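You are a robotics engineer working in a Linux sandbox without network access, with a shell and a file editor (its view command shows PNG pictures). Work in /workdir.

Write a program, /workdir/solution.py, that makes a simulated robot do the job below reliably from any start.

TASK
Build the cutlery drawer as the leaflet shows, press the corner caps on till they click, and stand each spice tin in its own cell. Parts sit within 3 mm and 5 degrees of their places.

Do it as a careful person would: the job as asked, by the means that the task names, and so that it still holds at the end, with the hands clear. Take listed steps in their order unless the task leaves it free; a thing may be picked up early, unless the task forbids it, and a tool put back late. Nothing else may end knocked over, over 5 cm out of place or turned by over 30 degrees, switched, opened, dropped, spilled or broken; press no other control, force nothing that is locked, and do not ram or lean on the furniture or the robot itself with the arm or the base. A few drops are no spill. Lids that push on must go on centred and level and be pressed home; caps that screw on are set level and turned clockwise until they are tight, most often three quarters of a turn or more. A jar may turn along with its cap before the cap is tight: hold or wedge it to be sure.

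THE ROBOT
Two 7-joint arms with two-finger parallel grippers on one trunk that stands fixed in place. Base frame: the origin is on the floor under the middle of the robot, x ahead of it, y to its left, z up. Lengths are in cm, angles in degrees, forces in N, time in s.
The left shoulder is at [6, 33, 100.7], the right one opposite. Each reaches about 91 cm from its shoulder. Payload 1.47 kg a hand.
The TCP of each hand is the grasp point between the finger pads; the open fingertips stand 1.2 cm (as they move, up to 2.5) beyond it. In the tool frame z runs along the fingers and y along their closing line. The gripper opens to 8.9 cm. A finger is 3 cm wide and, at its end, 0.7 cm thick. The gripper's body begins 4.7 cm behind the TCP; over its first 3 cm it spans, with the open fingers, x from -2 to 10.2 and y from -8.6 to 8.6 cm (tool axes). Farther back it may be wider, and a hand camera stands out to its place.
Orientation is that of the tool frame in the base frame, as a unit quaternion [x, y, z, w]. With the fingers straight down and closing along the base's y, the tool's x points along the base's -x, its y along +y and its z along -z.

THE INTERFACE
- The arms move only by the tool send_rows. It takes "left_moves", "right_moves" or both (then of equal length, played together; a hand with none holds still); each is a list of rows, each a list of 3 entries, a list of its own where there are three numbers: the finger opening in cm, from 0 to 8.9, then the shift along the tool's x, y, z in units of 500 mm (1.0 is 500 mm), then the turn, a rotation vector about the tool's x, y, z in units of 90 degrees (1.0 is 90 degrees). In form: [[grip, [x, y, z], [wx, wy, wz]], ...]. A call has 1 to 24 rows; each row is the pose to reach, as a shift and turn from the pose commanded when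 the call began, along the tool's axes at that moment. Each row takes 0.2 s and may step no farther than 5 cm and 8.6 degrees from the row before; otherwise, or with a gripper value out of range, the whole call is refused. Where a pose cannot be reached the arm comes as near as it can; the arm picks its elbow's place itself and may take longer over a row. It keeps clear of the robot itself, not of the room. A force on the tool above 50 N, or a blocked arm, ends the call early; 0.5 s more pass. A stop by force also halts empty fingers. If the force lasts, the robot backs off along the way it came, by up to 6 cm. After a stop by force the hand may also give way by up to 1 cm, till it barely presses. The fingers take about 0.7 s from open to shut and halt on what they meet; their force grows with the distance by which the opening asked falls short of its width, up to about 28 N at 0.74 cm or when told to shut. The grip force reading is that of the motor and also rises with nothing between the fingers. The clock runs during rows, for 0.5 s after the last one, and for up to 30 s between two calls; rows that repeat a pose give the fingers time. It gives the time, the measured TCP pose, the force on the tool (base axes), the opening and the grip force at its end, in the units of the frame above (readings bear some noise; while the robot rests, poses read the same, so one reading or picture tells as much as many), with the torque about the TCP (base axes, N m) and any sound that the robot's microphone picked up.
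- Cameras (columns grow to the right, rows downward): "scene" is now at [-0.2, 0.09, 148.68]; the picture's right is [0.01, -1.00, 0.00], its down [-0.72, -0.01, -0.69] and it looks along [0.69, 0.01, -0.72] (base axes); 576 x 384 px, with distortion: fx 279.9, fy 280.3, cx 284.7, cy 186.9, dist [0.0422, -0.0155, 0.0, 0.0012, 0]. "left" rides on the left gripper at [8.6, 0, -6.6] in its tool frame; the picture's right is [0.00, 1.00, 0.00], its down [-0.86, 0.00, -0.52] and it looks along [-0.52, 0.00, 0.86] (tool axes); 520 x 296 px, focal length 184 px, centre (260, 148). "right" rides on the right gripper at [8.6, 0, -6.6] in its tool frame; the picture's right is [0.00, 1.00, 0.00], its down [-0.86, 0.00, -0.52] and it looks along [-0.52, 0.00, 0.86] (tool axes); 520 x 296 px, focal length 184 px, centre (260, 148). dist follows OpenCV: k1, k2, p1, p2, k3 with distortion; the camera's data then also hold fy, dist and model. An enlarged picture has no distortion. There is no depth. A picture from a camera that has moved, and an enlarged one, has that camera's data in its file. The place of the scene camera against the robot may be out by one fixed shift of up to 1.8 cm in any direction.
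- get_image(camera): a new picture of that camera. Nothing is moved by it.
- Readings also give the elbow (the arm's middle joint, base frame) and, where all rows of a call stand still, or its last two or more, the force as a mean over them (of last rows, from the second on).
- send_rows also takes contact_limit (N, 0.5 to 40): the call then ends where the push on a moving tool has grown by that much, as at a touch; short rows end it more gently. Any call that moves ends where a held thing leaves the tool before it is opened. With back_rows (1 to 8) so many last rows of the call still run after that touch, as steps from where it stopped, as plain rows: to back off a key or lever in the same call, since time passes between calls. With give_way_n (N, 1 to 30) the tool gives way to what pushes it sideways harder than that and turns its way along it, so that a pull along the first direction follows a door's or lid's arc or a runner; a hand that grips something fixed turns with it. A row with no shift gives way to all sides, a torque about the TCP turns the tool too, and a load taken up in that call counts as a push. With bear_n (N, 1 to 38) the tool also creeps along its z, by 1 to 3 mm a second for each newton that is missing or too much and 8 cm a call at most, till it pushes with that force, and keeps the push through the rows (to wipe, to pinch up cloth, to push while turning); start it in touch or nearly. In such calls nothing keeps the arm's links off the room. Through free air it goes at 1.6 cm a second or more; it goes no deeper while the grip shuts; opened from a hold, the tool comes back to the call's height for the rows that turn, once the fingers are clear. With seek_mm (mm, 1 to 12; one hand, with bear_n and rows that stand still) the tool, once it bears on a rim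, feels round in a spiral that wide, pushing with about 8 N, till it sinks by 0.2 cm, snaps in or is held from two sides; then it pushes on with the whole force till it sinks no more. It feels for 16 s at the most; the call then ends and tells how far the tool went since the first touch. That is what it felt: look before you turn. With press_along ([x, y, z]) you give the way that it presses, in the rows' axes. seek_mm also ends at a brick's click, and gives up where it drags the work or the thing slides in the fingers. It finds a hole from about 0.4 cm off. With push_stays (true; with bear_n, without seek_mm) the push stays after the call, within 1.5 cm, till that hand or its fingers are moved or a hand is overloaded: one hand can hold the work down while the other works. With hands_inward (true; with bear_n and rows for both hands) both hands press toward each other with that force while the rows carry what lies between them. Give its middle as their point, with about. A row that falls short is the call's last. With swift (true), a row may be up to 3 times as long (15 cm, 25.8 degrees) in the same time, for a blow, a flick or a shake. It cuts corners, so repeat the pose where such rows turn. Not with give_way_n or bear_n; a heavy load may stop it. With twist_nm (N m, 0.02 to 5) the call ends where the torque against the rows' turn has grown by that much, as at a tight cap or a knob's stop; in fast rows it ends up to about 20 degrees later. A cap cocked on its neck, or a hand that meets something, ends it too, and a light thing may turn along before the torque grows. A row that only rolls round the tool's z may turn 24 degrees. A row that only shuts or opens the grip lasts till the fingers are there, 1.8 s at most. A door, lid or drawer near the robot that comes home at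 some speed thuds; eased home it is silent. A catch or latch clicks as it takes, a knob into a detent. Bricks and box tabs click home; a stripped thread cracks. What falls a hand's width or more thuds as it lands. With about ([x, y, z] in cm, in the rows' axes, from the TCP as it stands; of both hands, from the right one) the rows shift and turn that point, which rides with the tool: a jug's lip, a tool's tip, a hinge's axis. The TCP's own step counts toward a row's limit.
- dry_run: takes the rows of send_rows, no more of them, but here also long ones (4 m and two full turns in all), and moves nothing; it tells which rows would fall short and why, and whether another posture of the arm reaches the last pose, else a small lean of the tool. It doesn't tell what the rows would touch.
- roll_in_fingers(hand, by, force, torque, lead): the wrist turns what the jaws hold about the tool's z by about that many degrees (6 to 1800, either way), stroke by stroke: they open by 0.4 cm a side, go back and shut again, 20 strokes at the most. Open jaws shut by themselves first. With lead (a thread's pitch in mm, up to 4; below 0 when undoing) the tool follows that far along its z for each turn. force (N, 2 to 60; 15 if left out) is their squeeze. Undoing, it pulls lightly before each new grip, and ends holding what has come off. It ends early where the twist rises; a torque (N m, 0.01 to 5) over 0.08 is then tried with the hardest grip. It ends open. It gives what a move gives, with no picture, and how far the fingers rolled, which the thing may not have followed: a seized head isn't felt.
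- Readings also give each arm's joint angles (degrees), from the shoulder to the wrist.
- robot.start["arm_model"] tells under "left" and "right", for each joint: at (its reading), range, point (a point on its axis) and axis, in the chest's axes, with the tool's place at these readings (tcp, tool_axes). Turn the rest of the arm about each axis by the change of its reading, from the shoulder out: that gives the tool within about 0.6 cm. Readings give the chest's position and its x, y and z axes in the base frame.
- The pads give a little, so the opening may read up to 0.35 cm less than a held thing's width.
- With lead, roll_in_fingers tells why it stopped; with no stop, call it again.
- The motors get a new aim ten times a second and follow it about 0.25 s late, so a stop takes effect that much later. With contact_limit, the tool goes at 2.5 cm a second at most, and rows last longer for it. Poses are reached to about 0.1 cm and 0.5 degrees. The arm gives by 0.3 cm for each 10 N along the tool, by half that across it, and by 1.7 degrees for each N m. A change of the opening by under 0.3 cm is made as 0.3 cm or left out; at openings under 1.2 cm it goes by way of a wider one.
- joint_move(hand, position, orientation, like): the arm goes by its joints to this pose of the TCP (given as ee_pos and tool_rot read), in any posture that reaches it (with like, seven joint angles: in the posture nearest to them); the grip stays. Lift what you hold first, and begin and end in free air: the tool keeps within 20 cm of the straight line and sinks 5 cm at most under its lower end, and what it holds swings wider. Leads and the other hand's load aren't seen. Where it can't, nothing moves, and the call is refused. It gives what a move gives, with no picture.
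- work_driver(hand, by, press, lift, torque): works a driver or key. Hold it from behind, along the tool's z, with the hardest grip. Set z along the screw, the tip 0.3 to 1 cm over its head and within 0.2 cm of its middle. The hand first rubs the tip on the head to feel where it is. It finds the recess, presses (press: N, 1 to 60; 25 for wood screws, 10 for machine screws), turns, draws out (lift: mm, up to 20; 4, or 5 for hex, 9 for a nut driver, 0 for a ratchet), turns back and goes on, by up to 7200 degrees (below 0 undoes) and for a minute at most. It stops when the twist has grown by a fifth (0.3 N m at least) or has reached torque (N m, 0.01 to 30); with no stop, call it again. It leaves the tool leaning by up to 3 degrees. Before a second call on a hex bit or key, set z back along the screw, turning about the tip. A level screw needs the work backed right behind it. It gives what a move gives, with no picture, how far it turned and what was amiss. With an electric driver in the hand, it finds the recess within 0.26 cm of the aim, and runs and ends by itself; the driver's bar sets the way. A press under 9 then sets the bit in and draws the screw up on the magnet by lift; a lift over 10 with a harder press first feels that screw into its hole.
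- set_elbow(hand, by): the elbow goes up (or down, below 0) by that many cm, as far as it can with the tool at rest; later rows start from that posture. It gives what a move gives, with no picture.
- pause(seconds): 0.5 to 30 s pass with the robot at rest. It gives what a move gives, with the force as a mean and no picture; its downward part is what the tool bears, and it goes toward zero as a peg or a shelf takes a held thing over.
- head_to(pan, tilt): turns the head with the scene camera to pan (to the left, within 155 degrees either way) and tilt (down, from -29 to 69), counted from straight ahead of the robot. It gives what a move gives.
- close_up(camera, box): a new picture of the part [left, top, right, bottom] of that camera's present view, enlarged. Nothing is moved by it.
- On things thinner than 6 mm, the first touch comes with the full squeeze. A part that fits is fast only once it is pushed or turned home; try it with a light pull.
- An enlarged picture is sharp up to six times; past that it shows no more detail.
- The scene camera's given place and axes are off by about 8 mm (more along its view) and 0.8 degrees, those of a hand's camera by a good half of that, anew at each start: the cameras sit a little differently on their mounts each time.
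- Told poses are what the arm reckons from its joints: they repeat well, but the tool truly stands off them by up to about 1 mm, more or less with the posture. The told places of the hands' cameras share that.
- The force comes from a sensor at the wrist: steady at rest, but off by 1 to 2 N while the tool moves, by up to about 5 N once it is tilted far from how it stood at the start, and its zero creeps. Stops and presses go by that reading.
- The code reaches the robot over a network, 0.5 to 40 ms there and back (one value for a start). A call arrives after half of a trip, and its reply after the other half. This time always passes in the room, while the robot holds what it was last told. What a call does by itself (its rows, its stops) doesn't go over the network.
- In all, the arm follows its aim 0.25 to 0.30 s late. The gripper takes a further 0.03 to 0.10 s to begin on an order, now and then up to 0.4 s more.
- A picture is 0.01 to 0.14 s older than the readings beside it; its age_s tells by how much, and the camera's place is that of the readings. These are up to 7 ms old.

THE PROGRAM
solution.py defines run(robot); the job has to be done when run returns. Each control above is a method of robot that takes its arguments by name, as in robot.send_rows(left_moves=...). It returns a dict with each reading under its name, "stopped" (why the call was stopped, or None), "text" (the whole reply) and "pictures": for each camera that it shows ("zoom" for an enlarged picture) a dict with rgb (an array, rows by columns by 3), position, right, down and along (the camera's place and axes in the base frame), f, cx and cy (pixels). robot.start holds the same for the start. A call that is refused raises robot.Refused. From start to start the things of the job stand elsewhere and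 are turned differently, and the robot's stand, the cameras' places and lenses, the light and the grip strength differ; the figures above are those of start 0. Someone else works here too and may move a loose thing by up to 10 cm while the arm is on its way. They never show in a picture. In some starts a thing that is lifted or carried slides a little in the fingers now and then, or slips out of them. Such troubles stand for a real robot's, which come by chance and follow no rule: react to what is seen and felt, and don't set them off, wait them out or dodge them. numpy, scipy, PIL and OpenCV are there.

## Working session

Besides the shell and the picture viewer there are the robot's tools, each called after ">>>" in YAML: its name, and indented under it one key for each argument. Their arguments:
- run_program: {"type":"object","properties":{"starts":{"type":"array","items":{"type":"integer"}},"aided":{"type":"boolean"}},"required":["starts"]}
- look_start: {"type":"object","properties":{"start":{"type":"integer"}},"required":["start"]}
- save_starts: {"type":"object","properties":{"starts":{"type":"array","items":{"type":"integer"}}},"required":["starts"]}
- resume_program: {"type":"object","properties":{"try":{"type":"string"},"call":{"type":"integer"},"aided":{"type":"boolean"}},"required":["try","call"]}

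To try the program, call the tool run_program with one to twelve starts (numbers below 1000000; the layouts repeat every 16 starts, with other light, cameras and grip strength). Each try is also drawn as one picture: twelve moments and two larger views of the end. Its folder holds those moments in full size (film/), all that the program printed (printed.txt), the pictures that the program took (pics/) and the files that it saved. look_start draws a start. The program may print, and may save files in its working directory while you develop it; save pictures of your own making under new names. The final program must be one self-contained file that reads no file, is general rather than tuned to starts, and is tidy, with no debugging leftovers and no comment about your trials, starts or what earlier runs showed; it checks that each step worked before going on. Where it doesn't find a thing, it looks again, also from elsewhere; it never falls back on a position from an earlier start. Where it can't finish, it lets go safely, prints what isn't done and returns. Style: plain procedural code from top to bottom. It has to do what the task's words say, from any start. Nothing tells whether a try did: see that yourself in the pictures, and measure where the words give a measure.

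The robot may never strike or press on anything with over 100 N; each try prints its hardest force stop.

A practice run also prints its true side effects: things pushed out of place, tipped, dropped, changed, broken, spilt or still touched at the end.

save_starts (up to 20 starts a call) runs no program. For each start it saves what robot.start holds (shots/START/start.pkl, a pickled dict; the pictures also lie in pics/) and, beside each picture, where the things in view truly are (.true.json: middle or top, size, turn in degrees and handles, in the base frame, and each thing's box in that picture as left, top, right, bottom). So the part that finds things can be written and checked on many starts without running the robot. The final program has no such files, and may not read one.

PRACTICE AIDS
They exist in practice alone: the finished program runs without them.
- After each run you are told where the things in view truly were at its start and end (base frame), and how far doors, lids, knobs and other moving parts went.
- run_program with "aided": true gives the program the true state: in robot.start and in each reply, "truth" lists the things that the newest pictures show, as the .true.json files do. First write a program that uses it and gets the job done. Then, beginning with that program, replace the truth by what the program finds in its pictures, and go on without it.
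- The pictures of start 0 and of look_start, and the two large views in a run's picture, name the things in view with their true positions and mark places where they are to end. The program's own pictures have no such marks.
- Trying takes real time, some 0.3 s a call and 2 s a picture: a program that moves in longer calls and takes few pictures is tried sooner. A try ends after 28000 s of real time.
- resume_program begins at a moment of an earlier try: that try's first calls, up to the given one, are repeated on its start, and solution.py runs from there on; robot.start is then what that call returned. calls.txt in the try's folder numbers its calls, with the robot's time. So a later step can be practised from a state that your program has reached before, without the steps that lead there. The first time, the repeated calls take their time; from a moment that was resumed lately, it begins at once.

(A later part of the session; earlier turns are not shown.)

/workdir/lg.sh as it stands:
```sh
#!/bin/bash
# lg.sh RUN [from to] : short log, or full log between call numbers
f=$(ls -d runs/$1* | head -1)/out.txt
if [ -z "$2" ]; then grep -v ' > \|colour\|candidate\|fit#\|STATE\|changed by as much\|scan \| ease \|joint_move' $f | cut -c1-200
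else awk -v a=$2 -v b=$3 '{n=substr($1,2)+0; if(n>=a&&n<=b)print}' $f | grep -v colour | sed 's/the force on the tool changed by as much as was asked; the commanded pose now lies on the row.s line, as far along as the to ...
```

```bash
cd /workdir && cat src/f_steps.py src/g_run.py src/z_dbg.py
```

```text
# ---------------------------------------------------------------- the leaflet's steps

def get_ready():
    """Brings both hands to their sides with the cameras ahead, and finds the drawer floor with each."""
    for hand in SIDE:
        now = hand_pose(hand)
        shift = [48, 40 * SIDE[hand], 106] - now[:3, 3]
        follow({hand: [frame(*(shift * s)) @ now for s in np.linspace(0, 1, int(np.linalg.norm(shift) / 4) + 2)]})
    for hand in SIDE:
        go_home(hand)
    state["drawer"] = find_floor("left")
    state["table"] = state["drawer"][2, 3]
    for hand in SIDE:
        calibrate(hand, state["drawer"])


def draw_floor_near():
    """Slides the floor by its two front pegs to where both arms reach its back."""
    start = state["drawer"]
    pull, turn = np.clip(start[0, 3] - 64.5, 0, 4.5), np.clip(9 - yaw_of(start), -20, 20)
    grips = {hand: tool_pose([-PEG_X, PEG_Y * side, FLOOR_TOP + 3.1], 0, 0) for hand, side in SIDE.items()}
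    for hand in SIDE:
        park(hand)
    for hand in SIDE:
        state["opening"][hand] = 3.0
        move(hand, at_cruise(start @ grips[hand]), raised(start @ grips[hand], 5), rest=3)
    track_drawer("right", [take_picture("right")])
    start = state["drawer"]
    for hand in SIDE:
        trim(hand, start @ grips[hand], contact_limit=6)
    for hand in SIDE:
        set_opening(hand, 0)
    way = [frame(-pull * s) @ start @ frame(yaw=turn * s) for s in np.linspace(0, 1, 20)]
    gripped = all(abs(reading(hand, "opening") - 0.75) < 0.3 for hand in SIDE)
    if gripped:
        follow({hand: [pose @ grips[hand] for pose in way] for hand in SIDE}, contact_limit=20)
    left, right = (hand_pose(hand)[:2, 3] for hand in SIDE)
    yaw = np.degrees(np.arctan2(*(left - right)[::-1])) - 90
    state["drawer"] = frame(*(left + right) / 2, state["table"], yaw) @ frame(PEG_X)
    for hand in SIDE:
        set_opening(hand, 3.0)
        move(hand, at_cruise(aim(hand)))
    view_drawer("right")


def view_drawer(hand):
    """Looks down on the drawer and finds it again, also where it has been moved."""
    picture = look_down(hand, *state["drawer"][:2, 3] - [1, 0], 32, yaw_of(state["drawer"]))
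    places = search(picture, "floor", state["table"], yaw_of(state["drawer"]) + np.arange(-30, 31, 2),
                    state["drawer"][:2, 3], 14, 1, cell=0.4)
    guesses = [pose @ frame(x, y) for _, pose in places for x in (0, -1.5, 1.5) for y in (0, -1.5, 1.5)]
    track_drawer(hand, [picture], guesses)


def leaflet():
    """The leaflet's steps in their order: a name, the kind of part and its place on the drawer floor."""
    def corners(kind, z):
        return [(f"{name} {kind}", kind, frame(sx * PEG_X, sy * PEG_Y, z, yaw))
                for name, (sx, sy, yaw) in CORNERS.items()]

    return (corners("post", FLOOR_TOP)
            + [("back wall", "long wall", frame(PEG_X, 0, FLOOR_TOP, -90)),
               ("front wall", "long wall", frame(-PEG_X, 0, FLOOR_TOP, -90)),
               ("right wall", "short wall", frame(0, -PEG_Y, FLOOR_TOP)),
               ("left wall", "short wall", frame(0, PEG_Y, FLOOR_TOP))]
            + corners("cap", FLOOR_TOP + POST_HEIGHT)
            + [("cross rail", "rail", frame(RAIL_X, 0, FLOOR_TOP, 90))]
            + [(f"{name} divider", "divider", frame(0, y, FLOOR_TOP))
               for name, y in zip(("left", "middle", "right"), DIVIDER_YS)]
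            + [(f"{kind} tin", kind, frame((RAIL_X + PEG_X) / 2, y, FLOOR_TOP)) for kind, y in TIN_YS.items()])


def choose(kind, place):
    """The loose part of a kind that is handiest for a place, freshly seen with its neighbours.
    One that has ended up in the drawer comes first."""
    finder, kinds = next((hand, kinds) for hand, kinds in STORES if kind in kinds)
    wanted = sum(step[1] == kind and step[0] not in state["built"] for step in leaflet())
    while state["hints"] and len(loose(kind)) < wanted:
        scan(finder, kinds, *state["hints"].pop(0), 7 if kind in BOARDS else 13)
    survey(finder, kinds, {kind: 1})
    if not loose(kind):
        raise Setback(f"no {kind} was found")
    thing = min(loose(kind), key=lambda thing: plan(thing, place)[0] - 100 * over_drawer(thing["pose"][:3, 3], 0))
    if over_drawer(thing["pose"][:3, 3], 0) or kind in BOARDS:
        return thing
    spot = thing["pose"][:2, 3]
    found = [other for other in scan(finder, kinds, *spot, 12.5) if other["kind"] == kind]
    if not found:
        raise Setback(f"the {kind} is not where it was")
    return min(found, key=lambda other: np.linalg.norm(other["pose"][:2, 3] - spot))


def fetch(kind, place):
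    """Takes a part with a grip that serves for its place. Tells the hand, and the place as turned to suit it."""
    thing = choose(kind, place)
    for _ in range(4):
        cost, hand, grip, target, final = plan(thing, place)
        if cost == np.inf:
            break
        dbg("plan", kind, show(thing["pose"]), cost, hand, grip[:3, 3], tool_angles(thing["pose"] @ grip), tool_angles(target @ grip), final)  #DBG
        untangle(hand)
        pick(hand, thing, grip)
        if final:
            return hand, inverse(state["drawer"]) @ target
        travel(hand, raised(tool_for(hand, target), 3))
        check_hold(hand)
        trim(hand, raised(tool_for(hand, target), 1.5))
        set_down(hand, target, 4)
        release(hand)
        thing = {"kind": kind, "pose": target}
        state["loose"].append(thing)
    raise Setback(f"no grip reaches the {kind}")


def line_up(hand, place, height):
    """Carries the held part over its place, measures both there and brings it to a height over it."""
    kind, target = state["held"][hand]["kind"], state["drawer"] @ place
    if kind in BOARDS:
        lookout = raised(tool_for(hand, target), height + 3)
        if abs(wrapped(yaw_of(lookout) - yaw_of(aim(hand)))) > 45:
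            middle = at_cruise(lookout)
            middle[0, 3] = min(lookout[0, 3], state["drawer"][0, 3] + 2)
            travel(hand, middle)
    else:
        lookout = raised(tool_for(hand, target), height + 1)
        lookout[:3, 3] -= moved(frame(yaw=yaw_of(lookout)), [4.5, 0, 0])
    travel(hand, lookout)
    check_hold(hand)
    ahead = moved(target, [SHAPES[kind]["outline"][:, 0].max() * (kind in BOARDS), 0, height - 1])
    track_drawer(hand, [take_picture(hand), take_picture(hand, ahead, 4.0)])
    target = state["drawer"] @ place
    move(hand, raised(tool_for(hand, target), height + 0.7))
    trim(hand, raised(tool_for(hand, target), height))
    dbg("lined up", difference(raised(target, height), hand_pose(hand) @ state["held"][hand]["pose"]))  #DBG
    return target


def locate(hand, name, kind, place):
    """How far a part in the drawer is off its place."""
    slack = (0.15, 0.1, 0.05, 0.1, 0.1, 0.3) if kind in BOARDS else (0.2, 0.2, 0.1, 0.1, 0.1, 6)
    pose, share = measure(hand, kind, state["drawer"] @ place, 0.3, slack, drawer_solids(name))
    dbg("locate", name, difference(state["drawer"] @ place, pose), share)  #DBG
    if share < 0.6 or not is_near(state["drawer"] @ place, pose, 0.4, 10):
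        raise Setback("it is not seen in its place")
    return difference(state["drawer"] @ place, pose)


def load(hand):
    return np.r_[reading(hand, "wrist_force"), reading(hand, "wrist_torque")]


def ease_down(hand, target, heights):
    """Steps the held part down, finely round the heights at which it has to enter a gap. It yields to
    a push from the side; where it bears on a rim, it is swept to and fro till it drops in."""
    free, kind = load(hand), state["held"][hand]["kind"]
    fine = [height + step for height in heights for step in (0.05, -0.15, -0.35, -0.55)]
    coarse = [level for level in np.arange(0.6, heights[0] + 0.7, 0.6 if kind in BOARDS else 2.0)
              if min(abs(level - np.array(fine))) > 0.25]
    sweeps = 0
    for level in sorted(fine + coarse, reverse=True):
        if level < 0.45:
            return
        lower(hand, target, level, pace=0.6, contact_limit=15, rest=2)
        for attempt in range(4):
            felt = load(hand) - free
            far_end = felt[3:] @ aim(hand)[:3, 1] * (kind in BOARDS)
            dbg("   ease", gap_to(hand, target), felt[:3] @ target[:3, :3], felt[3:] @ target[:3, :3], (hand_pose(hand) - tool_for(hand, target))[:2, 3] @ target[:2, :2], attempt)  #DBG
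            if felt[2] < 2.5 and (felt[2] < 0.5 or abs(far_end) < 0.12):
                break
            sweeps += 1
            if attempt == 3 or sweeps > 3 + 2 * len(heights):
                raise Setback("it does not go in")
            centre = frame(*0.1 * np.sign(felt[:2]) * (abs(felt[:2]) > 0.6 * felt[2])) @ aim(hand)
            away = -np.sign(far_end) if abs(far_end) > 0.03 * felt[2] else (-1) ** sweeps
            sweep(hand, centre, away, 0.35 + 0.1 * attempt)
        if abs(felt[:2]).max() > 1.5:
            move(hand, frame(*0.1 * np.sign(felt[:2]) * (abs(felt[:2]) > 1.5)) @ aim(hand))


ENTRY_HEIGHTS = {"post": [PEG_HEIGHT - 0.3], "cap": [STUD_TOP - POST_HEIGHT],
                 "long wall": [POST_HEIGHT], "short wall": [POST_HEIGHT], "rail": [WALL_HEIGHT, 1.9],
                 "divider": [WALL_HEIGHT, 2.9, 1.9], **dict.fromkeys(TIN_YS, [WALL_HEIGHT])}


def clicked():
    return any("snap" in sound or "click" in sound for sound in state["heard"])


def press(hand, free):
    """Pushes down harder and harder, yielding to the sides, till a click is heard; then eases off."""
    start = aim(hand)
    for _ in range(15):
        felt = load(hand) - free
        dbg("   press", reading(hand, "ee_pos"), felt)  #DBG
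        if clicked() or felt[2] > 37 or glide(hand, frame(*felt[:2] / 20, -0.45) @ aim(hand), rest=1):
            break
    glide(hand, start, pace=1.0)


def press_with_fingertips(hand, point):
    poses = [tool_pose(point, yaw_of(aim(hand)), tilt) @ frame(1.2, 0, -fingertip(0)) for tilt in range(10, 50, 5)]
    pose = min(poses, key=lambda pose: strain(hand, pose) + tool_angles(pose)[1] / 4)
    set_opening(hand, 0)
    move(hand, raised(pose, 2.5))
    trim(hand, raised(pose, 0.8))
    free = load(hand)
    glide(hand, raised(aim(hand), -1.5), pace=0.2, contact_limit=4)
    press(hand, free)
    move(hand, raised(aim(hand), 3), rest=3)


def insert(hand, place):
    kind = state["held"][hand]["kind"]
    target = line_up(hand, place, ENTRY_HEIGHTS[kind][0] + (1.3 if "wall" in kind else 0.7))
    free = load(hand)
    state["heard"] = []
    ease_down(hand, target, ENTRY_HEIGHTS[kind])
    if set_down(hand, target, 6) > 0.5:
        raise Setback("it does not go all the way down")
    if kind == "cap":
        press(hand, free)
    release(hand)
    if kind == "cap" and not clicked():
        press_with_fingertips(hand, moved(target, [0, 0, SHAPES[kind]["height"]]))


def fit_part(name, kind, place):
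    hand, place = fetch(kind, place)
    insert(hand, place)
    set_opening(hand, grip_width(kind) + 2.4)
    try:
        locate(hand, name, kind, place)
    except Setback:
        state["hints"] = [hand_pose(hand)[:2, 3]]
        view_drawer(hand)
        locate(hand, name, kind, place)
    state["built"][name] = {"kind": kind, "pose": place}
    state["hints"] = []


def square_corner(corner):
    """A post has some play on its peg; where it has turned, a pinch on its cap sets it square."""
    name = f"{corner} cap"
    place, width = state["built"][name]["pose"], grip_width("cap")
    pose, solids = state["drawer"] @ place, drawer_solids(name, f"{corner} post")
    cost, hand, grip, _ = min((best_grip(hand, "cap", pose, [(0, pose)], solids) for hand in SIDE), key=first)
    if cost == np.inf:
        raise Setback("no grip reaches it")
    dbg("square", corner, cost, hand, tool_angles(pose @ grip))  #DBG
    untangle(hand)
    travel(hand, raised(pose @ grip, 4.5), width + 2.4)
    for _ in range(4):
        track_drawer(hand, [take_picture(hand)])
        if abs(locate(hand, name, "cap", place)[5]) < 2:
            return
        set_opening(hand, width + 0.8)
        trim(hand, state["drawer"] @ place @ grip, contact_limit=6)
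        set_opening(hand, 0)
        set_opening(hand, width + 0.8)
        move(hand, raised(aim(hand), 4.5), pace=1.5)
        set_opening(hand, width + 2.4)
    raise Setback("it does not stay square")


def recover():
    """Frees both hands after a setback and looks where the drawer is."""
    for hand in SIDE:
        if hand in state["held"] and not still_holds(hand):
            del state["held"][hand]
            state["hints"] += [state["drawer"][:2, 3], hand_pose(hand)[:2, 3]]
            dbg("DROPPED")  #DBG
        if hand in state["held"]:
            put_back(hand)
        if "table" in state:
            move(hand, at_cruise(aim(hand)), pace=1.5)
    if len(state["table as seen"]) == 2:
        view_drawer(min(SIDE, key=lambda hand: abs(hand_pose(hand)[1, 3])))


def achieve(name, action, *arguments):
    """Does a step, and after a setback does it again. Tells whether it worked."""
    for attempt in range(7):
        try:
            if attempt:
                recover()
            dbg_state(name)  #DBG
            action(*arguments)
            return True
        except Setback as trouble:
            print(f"{name}: {trouble}"[:90])
            dbg("SETBACK", name, trouble)  #DBG
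    return False


def find_parts():
    for hand, kinds in STORES:
        survey(hand, kinds, {kind: sum(step[1] == kind for step in leaflet()) for kind in kinds})
    dbg_leaflet()  #DBG


def finish():
    if state["held"]:
        recover()
    for hand in SIDE:
        park(hand)


def run(robot):
    state.clear()
    state.update({"robot": robot, "reading": dict(robot.start), "lens": robot.start.get("pictures"),
                  "opening": dict.fromkeys(SIDE, WIDE_OPEN), "mount": dict.fromkeys(SIDE, CAMERA_MOUNT),
                  "table as seen": {}, "held": {}, "loose": [], "racks": [], "heard": [], "hints": [], "blocked": [],
                  "built": {"floor": {"kind": "floor", "pose": frame()}}})
    state["aim"] = {hand: hand_pose(hand) for hand in SIDE}
    steps = [("finding the floor", get_ready), ("drawing the floor near", draw_floor_near), ("finding the parts", find_parts)]
    steps += [(name, fit_part, name, kind, place) for name, kind, place in leaflet()]
    steps += [(f"squaring the {corner} corner", square_corner, corner) for corner in CORNERS]
    steps = dbg_resume(steps)  #DBG
    while steps and achieve(*steps[0]):
        steps.pop(0)
    achieve("clearing the hands", finish)
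    print("Not done: " + ", ".join(step[0] for step in steps) if steps else "The drawer is built and filled.")

import pickle, time, os, traceback
np.set_printoptions(suppress=True, precision=2, linewidth=250)
_D = {"n": 0, "k": 0, "out": open("out.txt", "w")}
def dbg(*a):
    _D["out"].write("[%d %.0fs] " % (_D["n"], state["reading"]["time_s"]) + " ".join("%.2f" % x if isinstance(x, (float, np.floating)) else str(x) for x in a) + "\n"); _D["out"].flush()
def show(T):
    lean = np.degrees(np.arccos(min(1, T[2, 2])))
    return "(%.2f %.2f %.2f y%.1f%s)" % (*T[:3, 3], yaw_of(T), " lean%.1f" % lean if lean > .3 else "")
_KNOWN = ("time_s", "left_", "right_", "chest", "head", "left joints", "right joints", "truth", "taken")
def dbg_call(control, arguments, reply):
    _D["n"] += 1
    if control in ("send_rows", "joint_move", "pause"):
        extra = [l for l in reply["text"].split("\n") if not l.startswith(_KNOWN)]
        if extra: dbg("   !", control, extra)
        if control == "joint_move": dbg("joint_move", arguments["hand"], reply[arguments["hand"] + "_joint angles"])
def dbg_aim(h, n):
    r = state["reading"]
    dbg("      >", h, n, reading(h, "ee_pos"), tool_angles(hand_pose(h)), "e", reading(h, "ee_pos") - aim(h)[:3, 3], tool_angles(hand_pose(h)) - tool_angles(aim(h)), r[h + "_opening"], r[h + "_wrist_force"], r[h + "_wrist_torque"], reading(h, "joint angles").round().astype(int))
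    with open("aims.txt", "a") as f: print(h, *aim(h)[:3].ravel(), *hand_pose(h)[:3].ravel(), *r[h + "_wrist_force"], file=f)
def dbg_fit(kind, pictures, form, guess, pose, share, shares, solids):
    _D["k"] += 1
    dbg("   fit#%d" % _D["k"], kind, show(pose), "d", difference(guess, pose), float(share), np.array(shares))
    ims = []
    for p in pictures:
        im = np.ascontiguousarray(p["rgb"].astype(np.uint8)[..., ::-1]); P = moved(pose, form["edges"][:, :3])
        for u, v in project(p, P[in_sight(p, P, [(pose, form["boxes"]), *solids])]):
            cv2.circle(im, (int(round(u)), int(round(v))), 1, (255, 0, 255), -1)
        cv2.putText(im, "%d %s %.2f" % (_D["k"], kind, share), (4, 14), 0, .5, (0, 0, 255)); ims.append(im)
    cv2.imwrite("fit%03d.jpg" % _D["k"], np.hstack(ims))
    with open("fit%03d.pkl" % _D["k"], "wb") as f:
        pickle.dump((kind, [dict(p, rgb=cv2.imencode(".jpg", p["rgb"].astype(np.uint8), [1, 97])[1]) for p in pictures], form, guess, pose, solids), f)
def dbg_state(tag=""):
    dbg("STATE saved", tag)
    pickle.dump({k: v for k, v in state.items() if k not in ("robot", "reading")} | {"arm_model": state["reading"]["arm_model"]}, open("state%d.pkl" % _D["n"], "wb"))

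RESUME = None
def dbg_resume(steps):
    if not RESUME: return steps
    old = pickle.load(open("/workdir/runs/%s/state%d.pkl" % RESUME, "rb")); _D["n"] = RESUME[1]
    state["reading"]["arm_model"] = old.pop("arm_model"); state.update(old)
    return [s for s in steps[3:] if s[0] not in state["built"]][:STEPS]
STEPS = 99
def dbg_leaflet():
    z = call("close_up", camera="scene", box=[180, 40, 396, 184])["pictures"]["zoom"]
    cv2.imwrite("leaflet.png", np.asarray(z["rgb"], np.uint8)[..., ::-1])
```

View /workdir/start0/pics/000_scene.png

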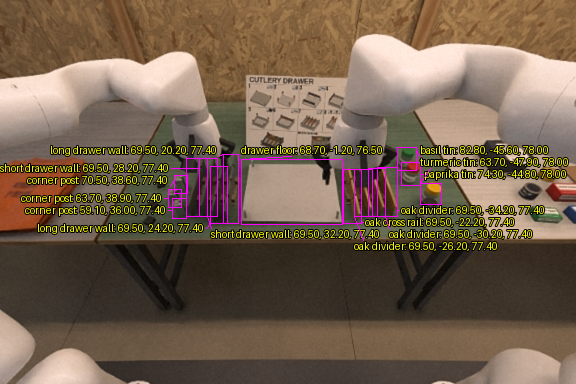

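```bash
cd /workdir && ls runs | tail -30 && ls runs/022_start0 | grep -v '^fit\|^state' && for s in 0 2 5 6 7 8 9 10; do echo "== $s"; grep -h 'SETBACK\|left the tool\|thud\|SLID' runs/022_start$s/out.txt | cut -c1-170 | head -14; done
```

```text
005_start11
005_start2
005_start4
006_start2
007_start2
008_start2
009_start2
010_start3
011_start3
012_start3
013_start3
014_start3
015_start3
016_start3
017_start3
018_start3
019_start0
019_start1
019_start2
019_start4
020_start3
021_start3
022_start0
022_start10
022_start2
022_start5
022_start6
022_start7
022_start8
022_start9
aims.txt
calls.txt
film
film.png
leaflet.png
out.txt
pics
printed.txt
solution.py
== 0
[137 164s] SLID post 0.99 [-0.04 -0.   -0.21 -0.02  0.51  0.05]
[229 280s]    ! send_rows ['stopped in row 5 (left hand): the held thing left the tool; the commanded pose is now the measured one']
[229 280s] SETBACK back left post the left arm was stopped: stopped in row 5 (left hand): the held thing left the tool; the commanded pose is now the measured one
[268 330s] SETBACK back left post no post was found
[300 366s] SETBACK back left post no post was found
[331 402s] SETBACK back left post no post was found
[362 438s] SETBACK back left post no post was found
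[393 474s] SETBACK back left post no post was found
[425 510s] SETBACK back left post no post was found
== 2
[263 313s] SETBACK back wall the long wall has slid in the fingers
[267 323s]    ! send_rows ['stopped in row 14 (left hand): the held thing left the tool; the commanded pose is now the measured one']
[411 496s] SETBACK left wall the short wall has slid in the fingers
[526 654s]    ! send_rows ['heard: thud', 'stopped in row 12 (left hand): the held thing left the tool; the commanded pose is now the measured one']
[526 654s] SETBACK front right cap the left arm was stopped: stopped in row 12 (left hand): the held thing left the tool; the commanded pose is now the measured one
[549 688s]    ! send_rows ['heard: thud', 'stopped in row 12 (left hand): the held thing left the tool; the commanded pose is now the measured one']
[549 688s] SETBACK front right cap the left arm was stopped: stopped in row 12 (left hand): the held thing left the tool; the commanded pose is now the measured one
[550 689s]    ! send_rows ['heard: thud']
[608 775s] SETBACK front left cap no cap was found
[630 811s] SETBACK front left cap no cap was found
[652 846s] SETBACK front left cap no cap was found
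[674 881s] SETBACK front left cap no cap was found
[696 916s] SETBACK front left cap no cap was found
[718 951s] SETBACK front left cap no cap was found
== 5
[139 162s] SLID post 0.98 [-0.04 -0.   -0.36  0.07  0.64  0.05]
[252 306s] SETBACK back wall the long wall is not where it was
[576 716s] SETBACK cross rail the rail has slid in the fingers
[646 812s] SETBACK left divider the divider has slid in the fingers
[674 853s] SETBACK left divider the divider has slid in the fingers
[703 893s] SETBACK left divider the divider has slid in the fingers
[731 932s] SETBACK left divider the divider has slid in the fingers
[759 970s] SETBACK left divider the divider has slid in the fingers
[787 1009s] SETBACK left divider the divider has slid in the fingers
[815 1047s] SETBACK left divider the divider has slid in the fingers
== 6
[261 316s] SETBACK back wall the long wall has slid in the fingers
[291 360s] SETBACK back wall the long wall has slid in the fingers
[398 493s] SETBACK right wall the short wall has slid in the fingers
[426 532s] SETBACK right wall the short wall has slid in the fingers
[454 572s] SETBACK right wall the short wall has slid in the fingers
[703 888s] SETBACK cross rail the rail has slid in the fingers
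[850 1064s] SETBACK right divider the divider has slid in the fingers
== 7
[196 240s] SETBACK front right post the drawer is not where it was
[230 300s] SETBACK front right post the drawer is not where it was
[237 311s] SETBACK front right post the right arm does not reach its goal
[243 319s] SETBACK front right post the right arm was stopped: stopped in row 5 (right hand): the force on the tool passed its limit at 72 N (the readings are from after 
[250 328s] SETBACK front right post the right arm does not reach its goal
[257 339s] SETBACK front right post the right arm does not reach its goal
[264 351s] SETBACK front right post the right arm does not reach its goal
[271 362s] SETBACK clearing the hands the right arm does not reach its goal
[278 373s] SETBACK clearing the hands the right arm does not reach its goal
[285 385s] SETBACK clearing the hands the right arm does not reach its goal
[292 396s] SETBACK clearing the hands the right arm does not reach its goal
[299 408s] SETBACK clearing the hands the right arm does not reach its goal
[306 419s] SETBACK clearing the hands the right arm does not reach its goal
[312 429s] SETBACK clearing the hands the right arm was stopped: stopped in row 7 (right hand): the arm was blocked; the commanded pose is now the measured one
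== 8
[456 577s] SETBACK front right cap the cap is not where it was
[476 606s]    ! send_rows ['heard: thud', 'stopped in row 21 (left hand): the held thing left the tool; the commanded pose is now the measured one']
[476 606s] SETBACK front right cap the left arm was stopped: stopped in row 21 (left hand): the held thing left the tool; the commanded pose is now the measured one
[554 714s] SLID cap 1.00 [0.06 0.   0.39 0.   0.35 0.  ]
[561 721s] SETBACK back left cap it does not go all the way down
[588 767s] SLID cap 1.00 [ 0.06 -0.    0.35 -0.    0.31 -0.01]
== 9
[32 61s] SETBACK drawing the floor near the drawer is not where it was
[231 286s] SETBACK back left post no grip reaches the post
[238 296s] SETBACK back left post no grip reaches the post
[245 306s] SETBACK back left post no grip reaches the post
[252 316s] SETBACK back left post no grip reaches the post
[259 326s] SETBACK back left post no grip reaches the post
[266 336s] SETBACK back left post no grip reaches the post
[273 346s] SETBACK back left post no grip reaches the post
== 10
[301 366s] SETBACK front wall the long wall has slid in the fingers
[330 406s] SETBACK front wall the long wall has slid in the fingers
[439 537s] SETBACK left wall the short wall has slid in the fingers
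[507 625s] SLID cap 1.00 [-0.15 -0.   -0.22  0.    0.17  0.03]
[607 753s] SETBACK back left cap the cap is not where it was
[737 910s] SETBACK middle divider the divider has slid in the fingers
[741 917s]    ! send_rows ['stopped in row 6 (right hand): the held thing left the tool; the commanded pose is now the measured one']
[741 917s] SETBACK middle divider the right arm was stopped: stopped in row 6 (right hand): the held thing left the tool; the commanded pose is now the measured one
[823 1001s] SETBACK right divider no divider was found
[852 1034s] SETBACK right divider no divider was found
[881 1067s] SETBACK right divider no divider was found
[908 1101s] SETBACK right divider no divider was found
[935 1135s] SETBACK right divider no divider was found
[962 1168s] SETBACK right divider no divider was found
```

```bash
cd /workdir && ./lg.sh 022_start0 222 231; echo; ./lg.sh 022_start2 519 528; echo;  ./lg.sh 022_start2 543 551; echo; ./lg.sh 022_start8 470 478
```

```text
[222 271s] fit#76 post (91.00 38.21 74.12 y34.6) d [-0.01 0.03 -0. 0. -0. -0.41] 0.98 [1. 1.]
[223 272s] > left 2 [90.33 37.82 84.46] [34.89 49.97 0.04] e [-0.05 0.02 0.05] [-0.05 -0.03 0.01] 3.40 [-0.1, -0.3, 0.1] [0.03, 0.01, 0.02] [ 8 70 -17 48 -34 28 68]
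[224 273s] > left 1 [90.38 37.8 84.36] [34.58 50. 0.19] e [-0.02 0. -0.04] [-0.03 -0. 0.19] 3.40 [-0.4, -1.3, 0.1] [0.09, -0.01, 0.08] [ 8 70 -17 48 -34 28 68]
[225 276s] > left 3 [90.37 37.81 79.94] [34.5 49.98 0.1 ] e [-0.03 0.01 0.04] [-0.11 -0.02 0.1 ] 3.40 [0.1, -0.2, 0.1] [0.01, 0.02, 0.03] [ 8 76 -18 44 -34 26 70]
[226 277s] > left 2 [90.37 37.81 79.92] [34.5 49.98 0.1 ] e [-0.03 0.01 0.02] [-0.11 -0.02 0.1 ] 2.59 [0.1, -0.1, 0.2] [0.0, 0.01, 0.01] [ 8 76 -18 44 -34 26 70]
[227 277s] fit#77 held post (90.98 38.18 74.06 y34.5 lean0.5) d [-0.03 -0.05 -0.06 0.14 0.4 -0.01] 0.95 []
[227 277s] picked post 2.59 27.8
[228 278s] > left 4 [90.37 37.79 82.89] [34.3 49.95 0.2 ] e [-0.03 -0.01 -0.01] [-0.31 -0.05 0.2 ] 2.59 [0.0, -0.1, -0.2] [-0.01, 0.04, 0.0] [ 8 72 -18 47 -34 27 68]
[229 280s] ! send_rows ['stopped in row 5 (left hand): the held thing left the tool; the commanded pose is now the measured one']
[229 280s] > left 24 [89.36 36.75 91.5 ] [27.14 50.03 0.1 ] e [0. 0. 0.] [0. 0. 0.] 0.00 [0.2, -0.2, 0.4] [0.0, 0.07, 0.04] [ 6 56 -10 60 -38 23 60]
[229 280s] SETBACK back left post the left arm was stopped: stopped in row 5 (left hand): the held thing left the tool; the commanded pose is now the measured one
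[229 280s] DROPPED
[230 281s] > left 1 [89.39 36.8 91.51] [27.14 50.03 0.1 ] e [-0.01 0. 0.01] [0. 0. 0.] 0.00 [0.4, -0.4, 0.3] [0.02, 0.08, 0.07] [ 5 56 -10 60 -38 23 60]
[231 282s] > right 1 [ 60.03 -46.01 98.97] [ 0.15 14.93 -0.25] e [ 0.03 -0.01 -0.03] [ 0.15 -0.07 -0.25] 4.91 [-0.4, -0.1, 0.0] [0.02, -0.05, -0.01] [-75 11 64 111 -9 49 -8]

[519 644s] fit#114 cap (76.77 49.15 74.07 y-4.5) d [ 0.11 -0.01 0.01 0. -0. -0.43] 1.00 [1. 1.]
[520 646s] > left 2 [76.31 49.19 80.69] [-3.82 20.06 -0.14] e [ 0.01 -0.01 -0.01] [ 0.17 0.04 -0.1 ] 3.46 [-0.4, -1.0, 2.1] [0.15, 0.04, 0.06] [ -3 49 -16 79 29 36 -36]
[521 646s] > left 1 [76.38 49.19 80.66] [-4.3 20.06 -0.05] e [-0.02 -0.01 -0.04] [ 0.19 0.06 -0.05] 3.46 [-0.3, -1.1, 1.6] [0.17, 0.04, 0.06] [ -3 49 -15 79 29 37 -36]
[522 649s] > left 3 [76.4 49.12 77.18] [-4.3 20.06 -0.05] e [ 0. -0.08 -0.02] [ 0.19 0.06 -0.05] 3.46 [-0.5, -0.8, 1.7] [0.13, 0.02, 0.05] [ -4 53 -14 78 30 33 -38]
[523 650s] > left 2 [76.39 49.12 77.18] [-4.3 20.06 -0.05] e [-0.01 -0.08 -0.02] [ 0.19 0.06 -0.05] 2.81 [-0.3, -0.8, 1.9] [0.11, 0.05, 0.05] [ -4 53 -14 78 30 33 -38]
[524 650s] fit#115 held cap (76.73 49.09 74.00 y-4.3) d [-0.04 -0. -0.07 0.01 0.03 0.03] 0.94 []
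[524 650s] picked cap 2.81 27.4
[525 651s] > left 4 [76.37 49.17 80.16] [-4.18 19.95 -0.08] e [-0.03 -0.03 -0.04] [ 0.31 -0.05 -0.08] 2.81 [-0.5, -1.0, 1.4] [0.16, -0.01, 0.05] [ -2 50 -16 79 31 36 -37]
[526 654s] ! send_rows ['heard: thud', 'stopped in row 12 (left hand): the held thing left the tool; the commanded pose is now the measured one']
[526 654s] > left 24 [66.47 21.77 91.48] [-38.14 20.13 -0.11] e [0. 0. 0.] [0. 0. 0.] 0.00 [-0.3, -0.4, 1.7] [0.11, 0.02, 0.02] [ 17 20 -10 106 22 38 -45]
[526 654s] SETBACK front right cap the left arm was stopped: stopped in row 12 (left hand): the held thing left the tool; the commanded pose is now the measured one
[526 654s] DROPPED
[527 655s] > left 1 [66.46 21.78 91.48] [-37.89 20.18 -0.26] e [-0.04 -0.02 -0.02] [ 0.25 0.05 -0.15] 0.00 [-0.4, -0.3, 1.7] [0.11, 0.01, 0.02] [ 17 20 -10 106 22 38 -45]
[528 656s] > right 1 [ 60. -45.98 98.97] [ 0.1 15.06 0.1 ] e [ 0. 0.02 -0.03] [0.1 0.06 0.1 ] 5.13 [-0.1, -0.3, -0.1] [0.04, -0.01, 0.05] [-73 10 61 112 -8 49 -9]

[543 680s] > left 2 [53.49 44.82 80.7 ] [73.9 20.06 0.04] e [-0.01 0.01 0. ] [-0.02 0.04 0.03] 3.53 [0.2, -1.1, 0.7] [0.12, 0.02, 0.03] [ 16 16 -26 131 -25 28 87]
[544 681s] > left 1 [53.58 44.81 80.68] [73.9 20.06 0.04] e [-0.02 0.01 -0.02] [-0.13 0.06 0.04] 3.53 [0.4, -1.0, 0.5] [0.12, 0.05, 0.04] [ 16 16 -26 131 -25 28 87]
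[545 683s] > left 3 [53.53 44.82 77.16] [73.9 20.06 0.04] e [-0.07 0.02 -0.04] [-0.13 0.06 0.04] 3.53 [0.3, -1.4, 0.8] [0.16, 0.03, 0.04] [ 16 22 -26 131 -24 22 88]
[546 684s] > left 2 [53.54 44.81 77.17] [73.9 20.06 0.04] e [-0.06 0.01 -0.03] [-0.13 0.06 0.04] 2.81 [0.2, -1.1, 1.0] [0.12, 0.01, 0.03] [ 16 22 -26 131 -24 22 88]
[547 684s] fit#120 held cap (53.64 45.14 73.97 y73.9) d [-0.01 0. -0.1 0. 0.04 0.02] 1.00 []
[547 684s] picked cap 2.81 28.0
[548 686s] > left 4 [53.55 44.82 80.23] [73.92 20.08 -0.13] e [-0.05 0.02 0.03] [-0.1 0.08 -0.13] 2.81 [0.2, -1.3, 0.5] [0.15, 0.02, 0.02] [ 16 17 -26 131 -24 27 87]
[549 688s] ! send_rows ['heard: thud', 'stopped in row 12 (left hand): the held thing left the tool; the commanded pose is now the measured one']
[549 688s] > left 24 [53.64 24.53 91.51] [20.32 20.17 0.25] e [0. 0. 0.] [0. 0. 0.] 0.00 [-0.1, -1.0, 1.6] [0.11, 0.05, 0.04] [ 28 -3 -14 135 -22 33 51]
[549 688s] SETBACK front right cap the left arm was stopped: stopped in row 12 (left hand): the held thing left the tool; the commanded pose is now the measured one
[549 688s] DROPPED
[550 689s] ! send_rows ['heard: thud']
[550 689s] > left 1 [53.62 24.49 91.49] [20.2 20.18 0.27] e [ 0.02 -0.01 -0.01] [-0.12 0. 0.02] 0.00 [-0.3, -1.3, 1.6] [0.16, 0.03, 0.06] [ 28 -3 -14 135 -22 33 51]
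[551 690s] > right 1 [ 60.01 -45.96 98.97] [ 0.1 15.06 0.1 ] e [ 0.01 0.04 -0.03] [0.1 0.06 0.1 ] 5.13 [-0.2, -0.3, -0.2] [0.03, -0.03, 0.05] [-73 10 61 112 -7 49 -9]

[470 596s] > left 2 [73.1 53.27 80.61] [-14.34 19.97 -0.04] e [ 0. -0.02 0.01] [ 0.17 -0.02 -0.03] 3.49 [-0.2, 0.5, -0.4] [-0.08, -0.04, -0.03] [-13 46 -8 84 28 37 -52]
[471 597s] > left 1 [73.19 53.18 80.66] [-14.46 19.97 -0.02] e [-0.01 -0.02 0.06] [ 0.25 -0.03 -0.02] 3.49 [-0.1, 0.5, -0.2] [-0.07, -0.02, -0.04] [-13 46 -8 83 28 37 -52]
[472 599s] > left 3 [73.2 53.18 77.06] [-14.44 19.99 -0.14] e [ 0. -0.02 -0.04] [ 0.27 -0.01 -0.14] 3.49 [-0.1, 0.5, -0.4] [-0.07, -0.02, -0.03] [-13 49 -7 83 29 34 -54]
[473 600s] > left 2 [73.21 53.2 77.09] [-14.82 19.96 0.04] e [ 0.01 0. -0.01] [-0.11 -0.04 0.04] 2.80 [-0.1, 0.5, -0.2] [-0.07, -0.03, -0.03] [-14 49 -7 83 29 34 -54]
[474 600s] fit#106 held cap (73.46 53.13 73.97 y75.2) d [ 0. 0.04 -0.03 -0. 0.11 -0. ] 1.00 []
[474 600s] picked cap 2.8 27.4
[475 602s] > left 4 [73.21 53.2 80.16] [-14.82 19.85 0.03] e [0.01 0. 0.06] [-0.1 -0.15 0.03] 2.80 [0.1, 0.5, -0.6] [-0.07, -0.01, -0.04] [-13 46 -8 83 27 37 -52]
[476 606s] ! send_rows ['heard: thud', 'stopped in row 21 (left hand): the held thing left the tool; the commanded pose is now the measured one']
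[476 606s] > left 24 [ 54.12 -10.88 91.4 ] [-79.6 19.77 -0.17] e [0. 0. 0.] [0. 0. 0.] 0.00 [-0.5, 0.4, 0.0] [-0.08, -0.06, 0.02] [ 29 28 12 94 11 44 -48]
[476 606s] SETBACK front right cap the left arm was stopped: stopped in row 21 (left hand): the held thing left the tool; the commanded pose is now the measured one
[476 606s] DROPPED
[477 607s] > left 1 [ 54.14 -10.87 91.43] [-79.5 19.94 -0.2 ] e [0.04 0.03 0.03] [ 0.1 0.17 -0.03] 0.00 [-0.2, 0.8, 0.2] [-0.12, -0.03, 0.01] [ 29 28 12 94 11 44 -47]
[478 608s] > right 1 [ 60.05 -46. 98.88] [ 0.22 15.17 0.09] e [ 0.05 0. -0.02] [0.22 0.17 0.09] 5.12 [0.0, -0.2, -0.2] [0.04, 0.01, -0.01] [-54 7 41 112 -1 48 -14]
```

```bash
cd /workdir && ./lg.sh 022_start2 255 272; echo; ./lg.sh 022_start10 730 743
```

```text
[255 300s] fit#71 long wall (69.45 20.19 74.46 y0.3) d [-0.02 -0.02 0. 0.05 -0. 0.03] 1.00 [1. 1.]
[256 301s] > left 1 [68.94 20.23 84.69] [ 0.36 36.11 0. ] e [ 0.04 0.03 -0.01] [0.08 0.11 0. ] 1.79 [-0.5, -1.3, 2.4] [0.16, 0.15, 0.13] [ 12 28 -4 114 -50 4 58]
[257 304s] > left 3 [68.91 20.19 80.18] [ 0.36 36. 0. ] e [ 0.01 -0.01 -0.02] [0.08 0. 0. ] 1.79 [-0.7, -1.3, 2.3] [0.15, 0.13, 0.13] [ 18 34 -13 111 -59 -1 70]
[258 305s] > left 2 [68.91 20.18 80.19] [ 0.36 36. 0. ] e [ 0.01 -0.02 -0.01] [0.08 0. 0. ] 0.80 [0.0, -1.6, 2.1] [0.13, 0.09, 0.1] [ 18 34 -13 111 -59 -1 70]
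[259 305s] fit#72 held long wall (69.47 20.17 74.29 y0.3) d [ 0.02 -0.02 -0.17 0. 0. -0.03] 1.00 []
[259 305s] picked long wall 0.8 27.8
[260 306s] > left 4 [68.95 20.18 83.13] [ 0.32 36. 0.14] e [ 0.05 -0.02 -0.07] [0.04 0. 0.14] 0.80 [-0.5, -1.3, 1.1] [0.22, 0.14, 0.15] [ 12 30 -6 113 -55 3 63]
[261 311s] > left 19 [66.64 0.91 91.89] [-80.82 35.93 -0.16] e [ 0.04 0.01 -0.01] [ 0.21 -0.07 -0.16] 0.80 [-1.0, 1.1, 0.7] [0.02, -0.09, 0.08] [-26 56 66 88 -25 43 -48]
[262 313s] > left 8 [76.83 0.87 91.9 ] [-80.82 35.93 -0.16] e [ 0.03 -0.03 0. ] [ 0.21 -0.07 -0.16] 0.80 [-0.8, 1.2, 0.7] [0.01, -0.06, 0.06] [ -2 72 58 39 -24 65 -58]
[263 313s] fit#73 held long wall (76.91 0.34 86.13 y-80.9) d [-0.02 0.03 0.12 -0. -0. 0.09] 0.58 []
[263 313s] hold long wall slide 0.13 0.58 [-0.02 0.03 0.12 -0. -0. 0.09]
[263 313s] SETBACK back wall the long wall has slid in the fingers
[264 315s] > left 5 [76.65 0.88 96.87] [-80.88 35.95 0.03] e [-0.15 -0.02 -0.03] [ 0.09 -0.03 0.08] 0.80 [-0.8, 0.7, 0.9] [0.08, -0.07, 0.07] [ 6 72 56 22 -22 75 -59]
[265 318s] > left 16 [68.97 20.2 96.51] [-0.09 35.89 0.27] e [0.07 0. 0.01] [-0.37 -0.11 0.27] 0.80 [-0.7, -1.5, 1.3] [0.18, 0.13, 0.14] [ -8 16 20 112 -35 20 40]
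[266 320s] > left 6 [68.94 20.24 87.16] [ 0.18 36.11 -0.18] e [ 0.04 0.04 -0.04] [-0.1 0.11 -0.18] 0.80 [-0.2, -1.6, 1.3] [0.18, 0.18, 0.15] [ 2 25 7 114 -53 9 58]
[267 323s] ! send_rows ['stopped in row 14 (left hand): the held thing left the tool; the commanded pose is now the measured one']
[267 323s] > left 20 [69.01 20.15 82.9 ] [ 0.18 36.36 -0.18] e [0. 0. 0.] [0. 0. 0.] 0.00 [0.6, -1.3, 4.1] [0.18, 0.12, 0.13] [ 9 30 -2 112 -62 4 68]
[267 323s] set_down 2.71 [ 0.6 -1.3 4.1]
[268 327s] > left 16 [68.96 20.16 82.72] [ 0.18 36.36 -0.18] e [-0.04 -0.04 0.02] [0. 0. 0.] 0.00 [0.0, -1.8, 2.6] [0.17, 0.16, 0.15] [ 9 30 -3 112 -62 3 69]
[269 328s] ! send_rows ["stopped in row 4 (left hand): TOUCH"]
[269 328s] > left 7 [68.96 20.18 82.72] [ 0.09 36.72 -0.27] e [-0.04 -0.02 0.02] [-0.09 0.36 -0.09] 0.00 [-2.5, -1.4, 5.9] [0.15, 0.06, 0.13] [ 10 30 -4 112 -63 3 70]
[269 328s] set_down 2.53 [-2.5 -1.4 5.9]
[270 330s] > left 2 [68.96 20.18 82.72] [ 0.09 36.72 -0.27] e [-0.04 -0.02 0.02] [-0.09 0.36 -0.09] 1.67 [-0.8, -1.7, 2.1] [0.2, 0.09, 0.16] [ 10 30 -4 112 -63 3 70]
[271 332s] > left 7 [69. 20.26 87.17] [ 0.09 36.22 -0.27] e [ 0. 0.06 -0.03] [-0.09 -0.14 -0.09] 1.67 [-0.6, -1.6, 2.0] [0.19, 0.11, 0.15] [ 2 25 7 114 -52 9 57]
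[272 333s] > left 4 [68.99 20.22 91.48] [ 0.04 36.22 -0.13] e [-0.01 0.02 -0.02] [-0.14 -0.14 0.04] 1.67 [-0.5, -1.7, 1.9] [0.19, 0.11, 0.16] [ -3 20 13 114 -43 14 48]

[730 901s] fit#163 divider (68.66 -30.14 74.35 y-0.2 lean0.4) d [ 0. -0.03 -0. 0.25 0. -0.07] 1.00 [1. 1.]
[731 901s] > right 1 [ 70.32 -30.19 84.59] [-0.13 36. 0.04] e [ 0.02 0.01 -0.01] [0.09 0. 0.04] 1.80 [0.5, 0.0, 0.6] [0.01, 0.09, 0.02] [-11 29 9 114 -50 2 45]
[732 904s] > right 3 [ 70.32 -30.18 80.08] [ 0.04 36. -0.13] e [ 0.02 0.02 -0.02] [ 0.27 0. -0.13] 1.80 [0.4, 0.1, 0.8] [0.0, 0.09, 0.02] [ -2 35 -3 112 -58 -4 56]
[733 905s] > right 2 [ 70.32 -30.18 80.09] [-0.13 36. 0.04] e [ 0.02 0.02 -0.01] [0.09 0. 0.04] 0.80 [0.4, 0.3, 0.8] [0.0, 0.05, 0.02] [ -2 35 -3 112 -58 -4 56]
[734 905s] fit#164 held divider (68.67 -30.17 74.35 y0.0) d [ 0.02 0. -0.01 -0. 0. 0.01] 1.00 []
[734 905s] picked divider 0.8 27.8
[735 907s] > right 4 [ 70.27 -30.22 83.06] [ 0.04 36. -0.13] e [-0.03 -0.02 -0.04] [ 0.27 0. -0.13] 0.80 [0.5, 0.1, -0.4] [0.01, 0.04, 0.01] [ -9 31 6 113 -55 0 50]
[736 910s] > right 15 [66.21 0.31 91. ] [ 8.78 35.75 0.06] e [0.01 0.01 0. ] [-0.08 -0.25 0.06] 0.80 [0.5, -0.1, -0.3] [0.02, 0.06, 0.03] [ 11 30 22 100 -54 26 62]
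[737 910s] fit#165 held divider (64.70 0.11 85.36 y9.1) d [ 0.14 0.01 0.1 -0. -0. 0.09] 1.00 []
[737 910s] hold divider slide 0.17 1.00 [ 0.14 0.01 0.1 -0. -0. 0.09]
[737 910s] SETBACK middle divider the divider has slid in the fingers
[738 911s] > left 1 [59.97 46.03 98.9 ] [ 0.25 15.17 -0.15] e [-0.03 0.03 -0.1 ] [ 0.25 0.17 -0.15] 5.04 [-0.3, -0.3, 0.2] [0.04, -0.02, 0.0] [ 52 15 -72 111 24 52 -31]
[739 913s] > right 5 [66.2 0.29 96.52] [ 8.78 35.75 0.06] e [ 0. -0.01 0.02] [-0.05 -0.18 0.04] 0.80 [0.6, 0.1, -0.2] [0.0, 0.08, 0.02] [ 9 26 26 98 -46 31 55]
[740 916s] > right 12 [ 70.29 -30.23 96.52] [-0.13 36.11 0.04] e [-0.01 -0.03 0.02] [0.09 0.11 0.04] 0.80 [0.3, -0.1, -0.1] [0.02, 0.05, 0.03] [-25 16 27 114 -26 17 22]
[741 917s] ! send_rows ['stopped in row 6 (right hand): the held thing left the tool; the commanded pose is now the measured one']
[741 917s] > right 6 [ 70.29 -30.2 87.08] [-0.13 36.11 0.04] e [0. 0. 0.] [0. 0. 0.] 0.00 [0.6, 0.2, 0.5] [-0.01, 0.08, 0.0] [-14 26 13 115 -44 5 39]
[741 917s] SETBACK middle divider the right arm was stopped: stopped in row 6 (right hand): the held thing left the tool; the commanded pose is now the measured one
[742 918s] > left 1 [59.97 46.03 98.9 ] [ 0.25 15.17 -0.15] e [-0.03 0.03 -0.1 ] [ 0.25 0.17 -0.15] 5.04 [0.1, -0.3, 0.2] [0.03, 0.02, 0.01] [ 52 15 -72 111 24 52 -31]
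[742 918s] DROPPED
[743 919s] > right 4 [ 70.27 -30.18 91.57] [-0.23 36.11 -0.05] e [-0.03 0.02 0.07] [-0.09 0. -0.09] 0.00 [0.4, 0.0, 0.6] [0.01, 0.08, 0.01] [-20 21 22 116 -36 10 31]
```

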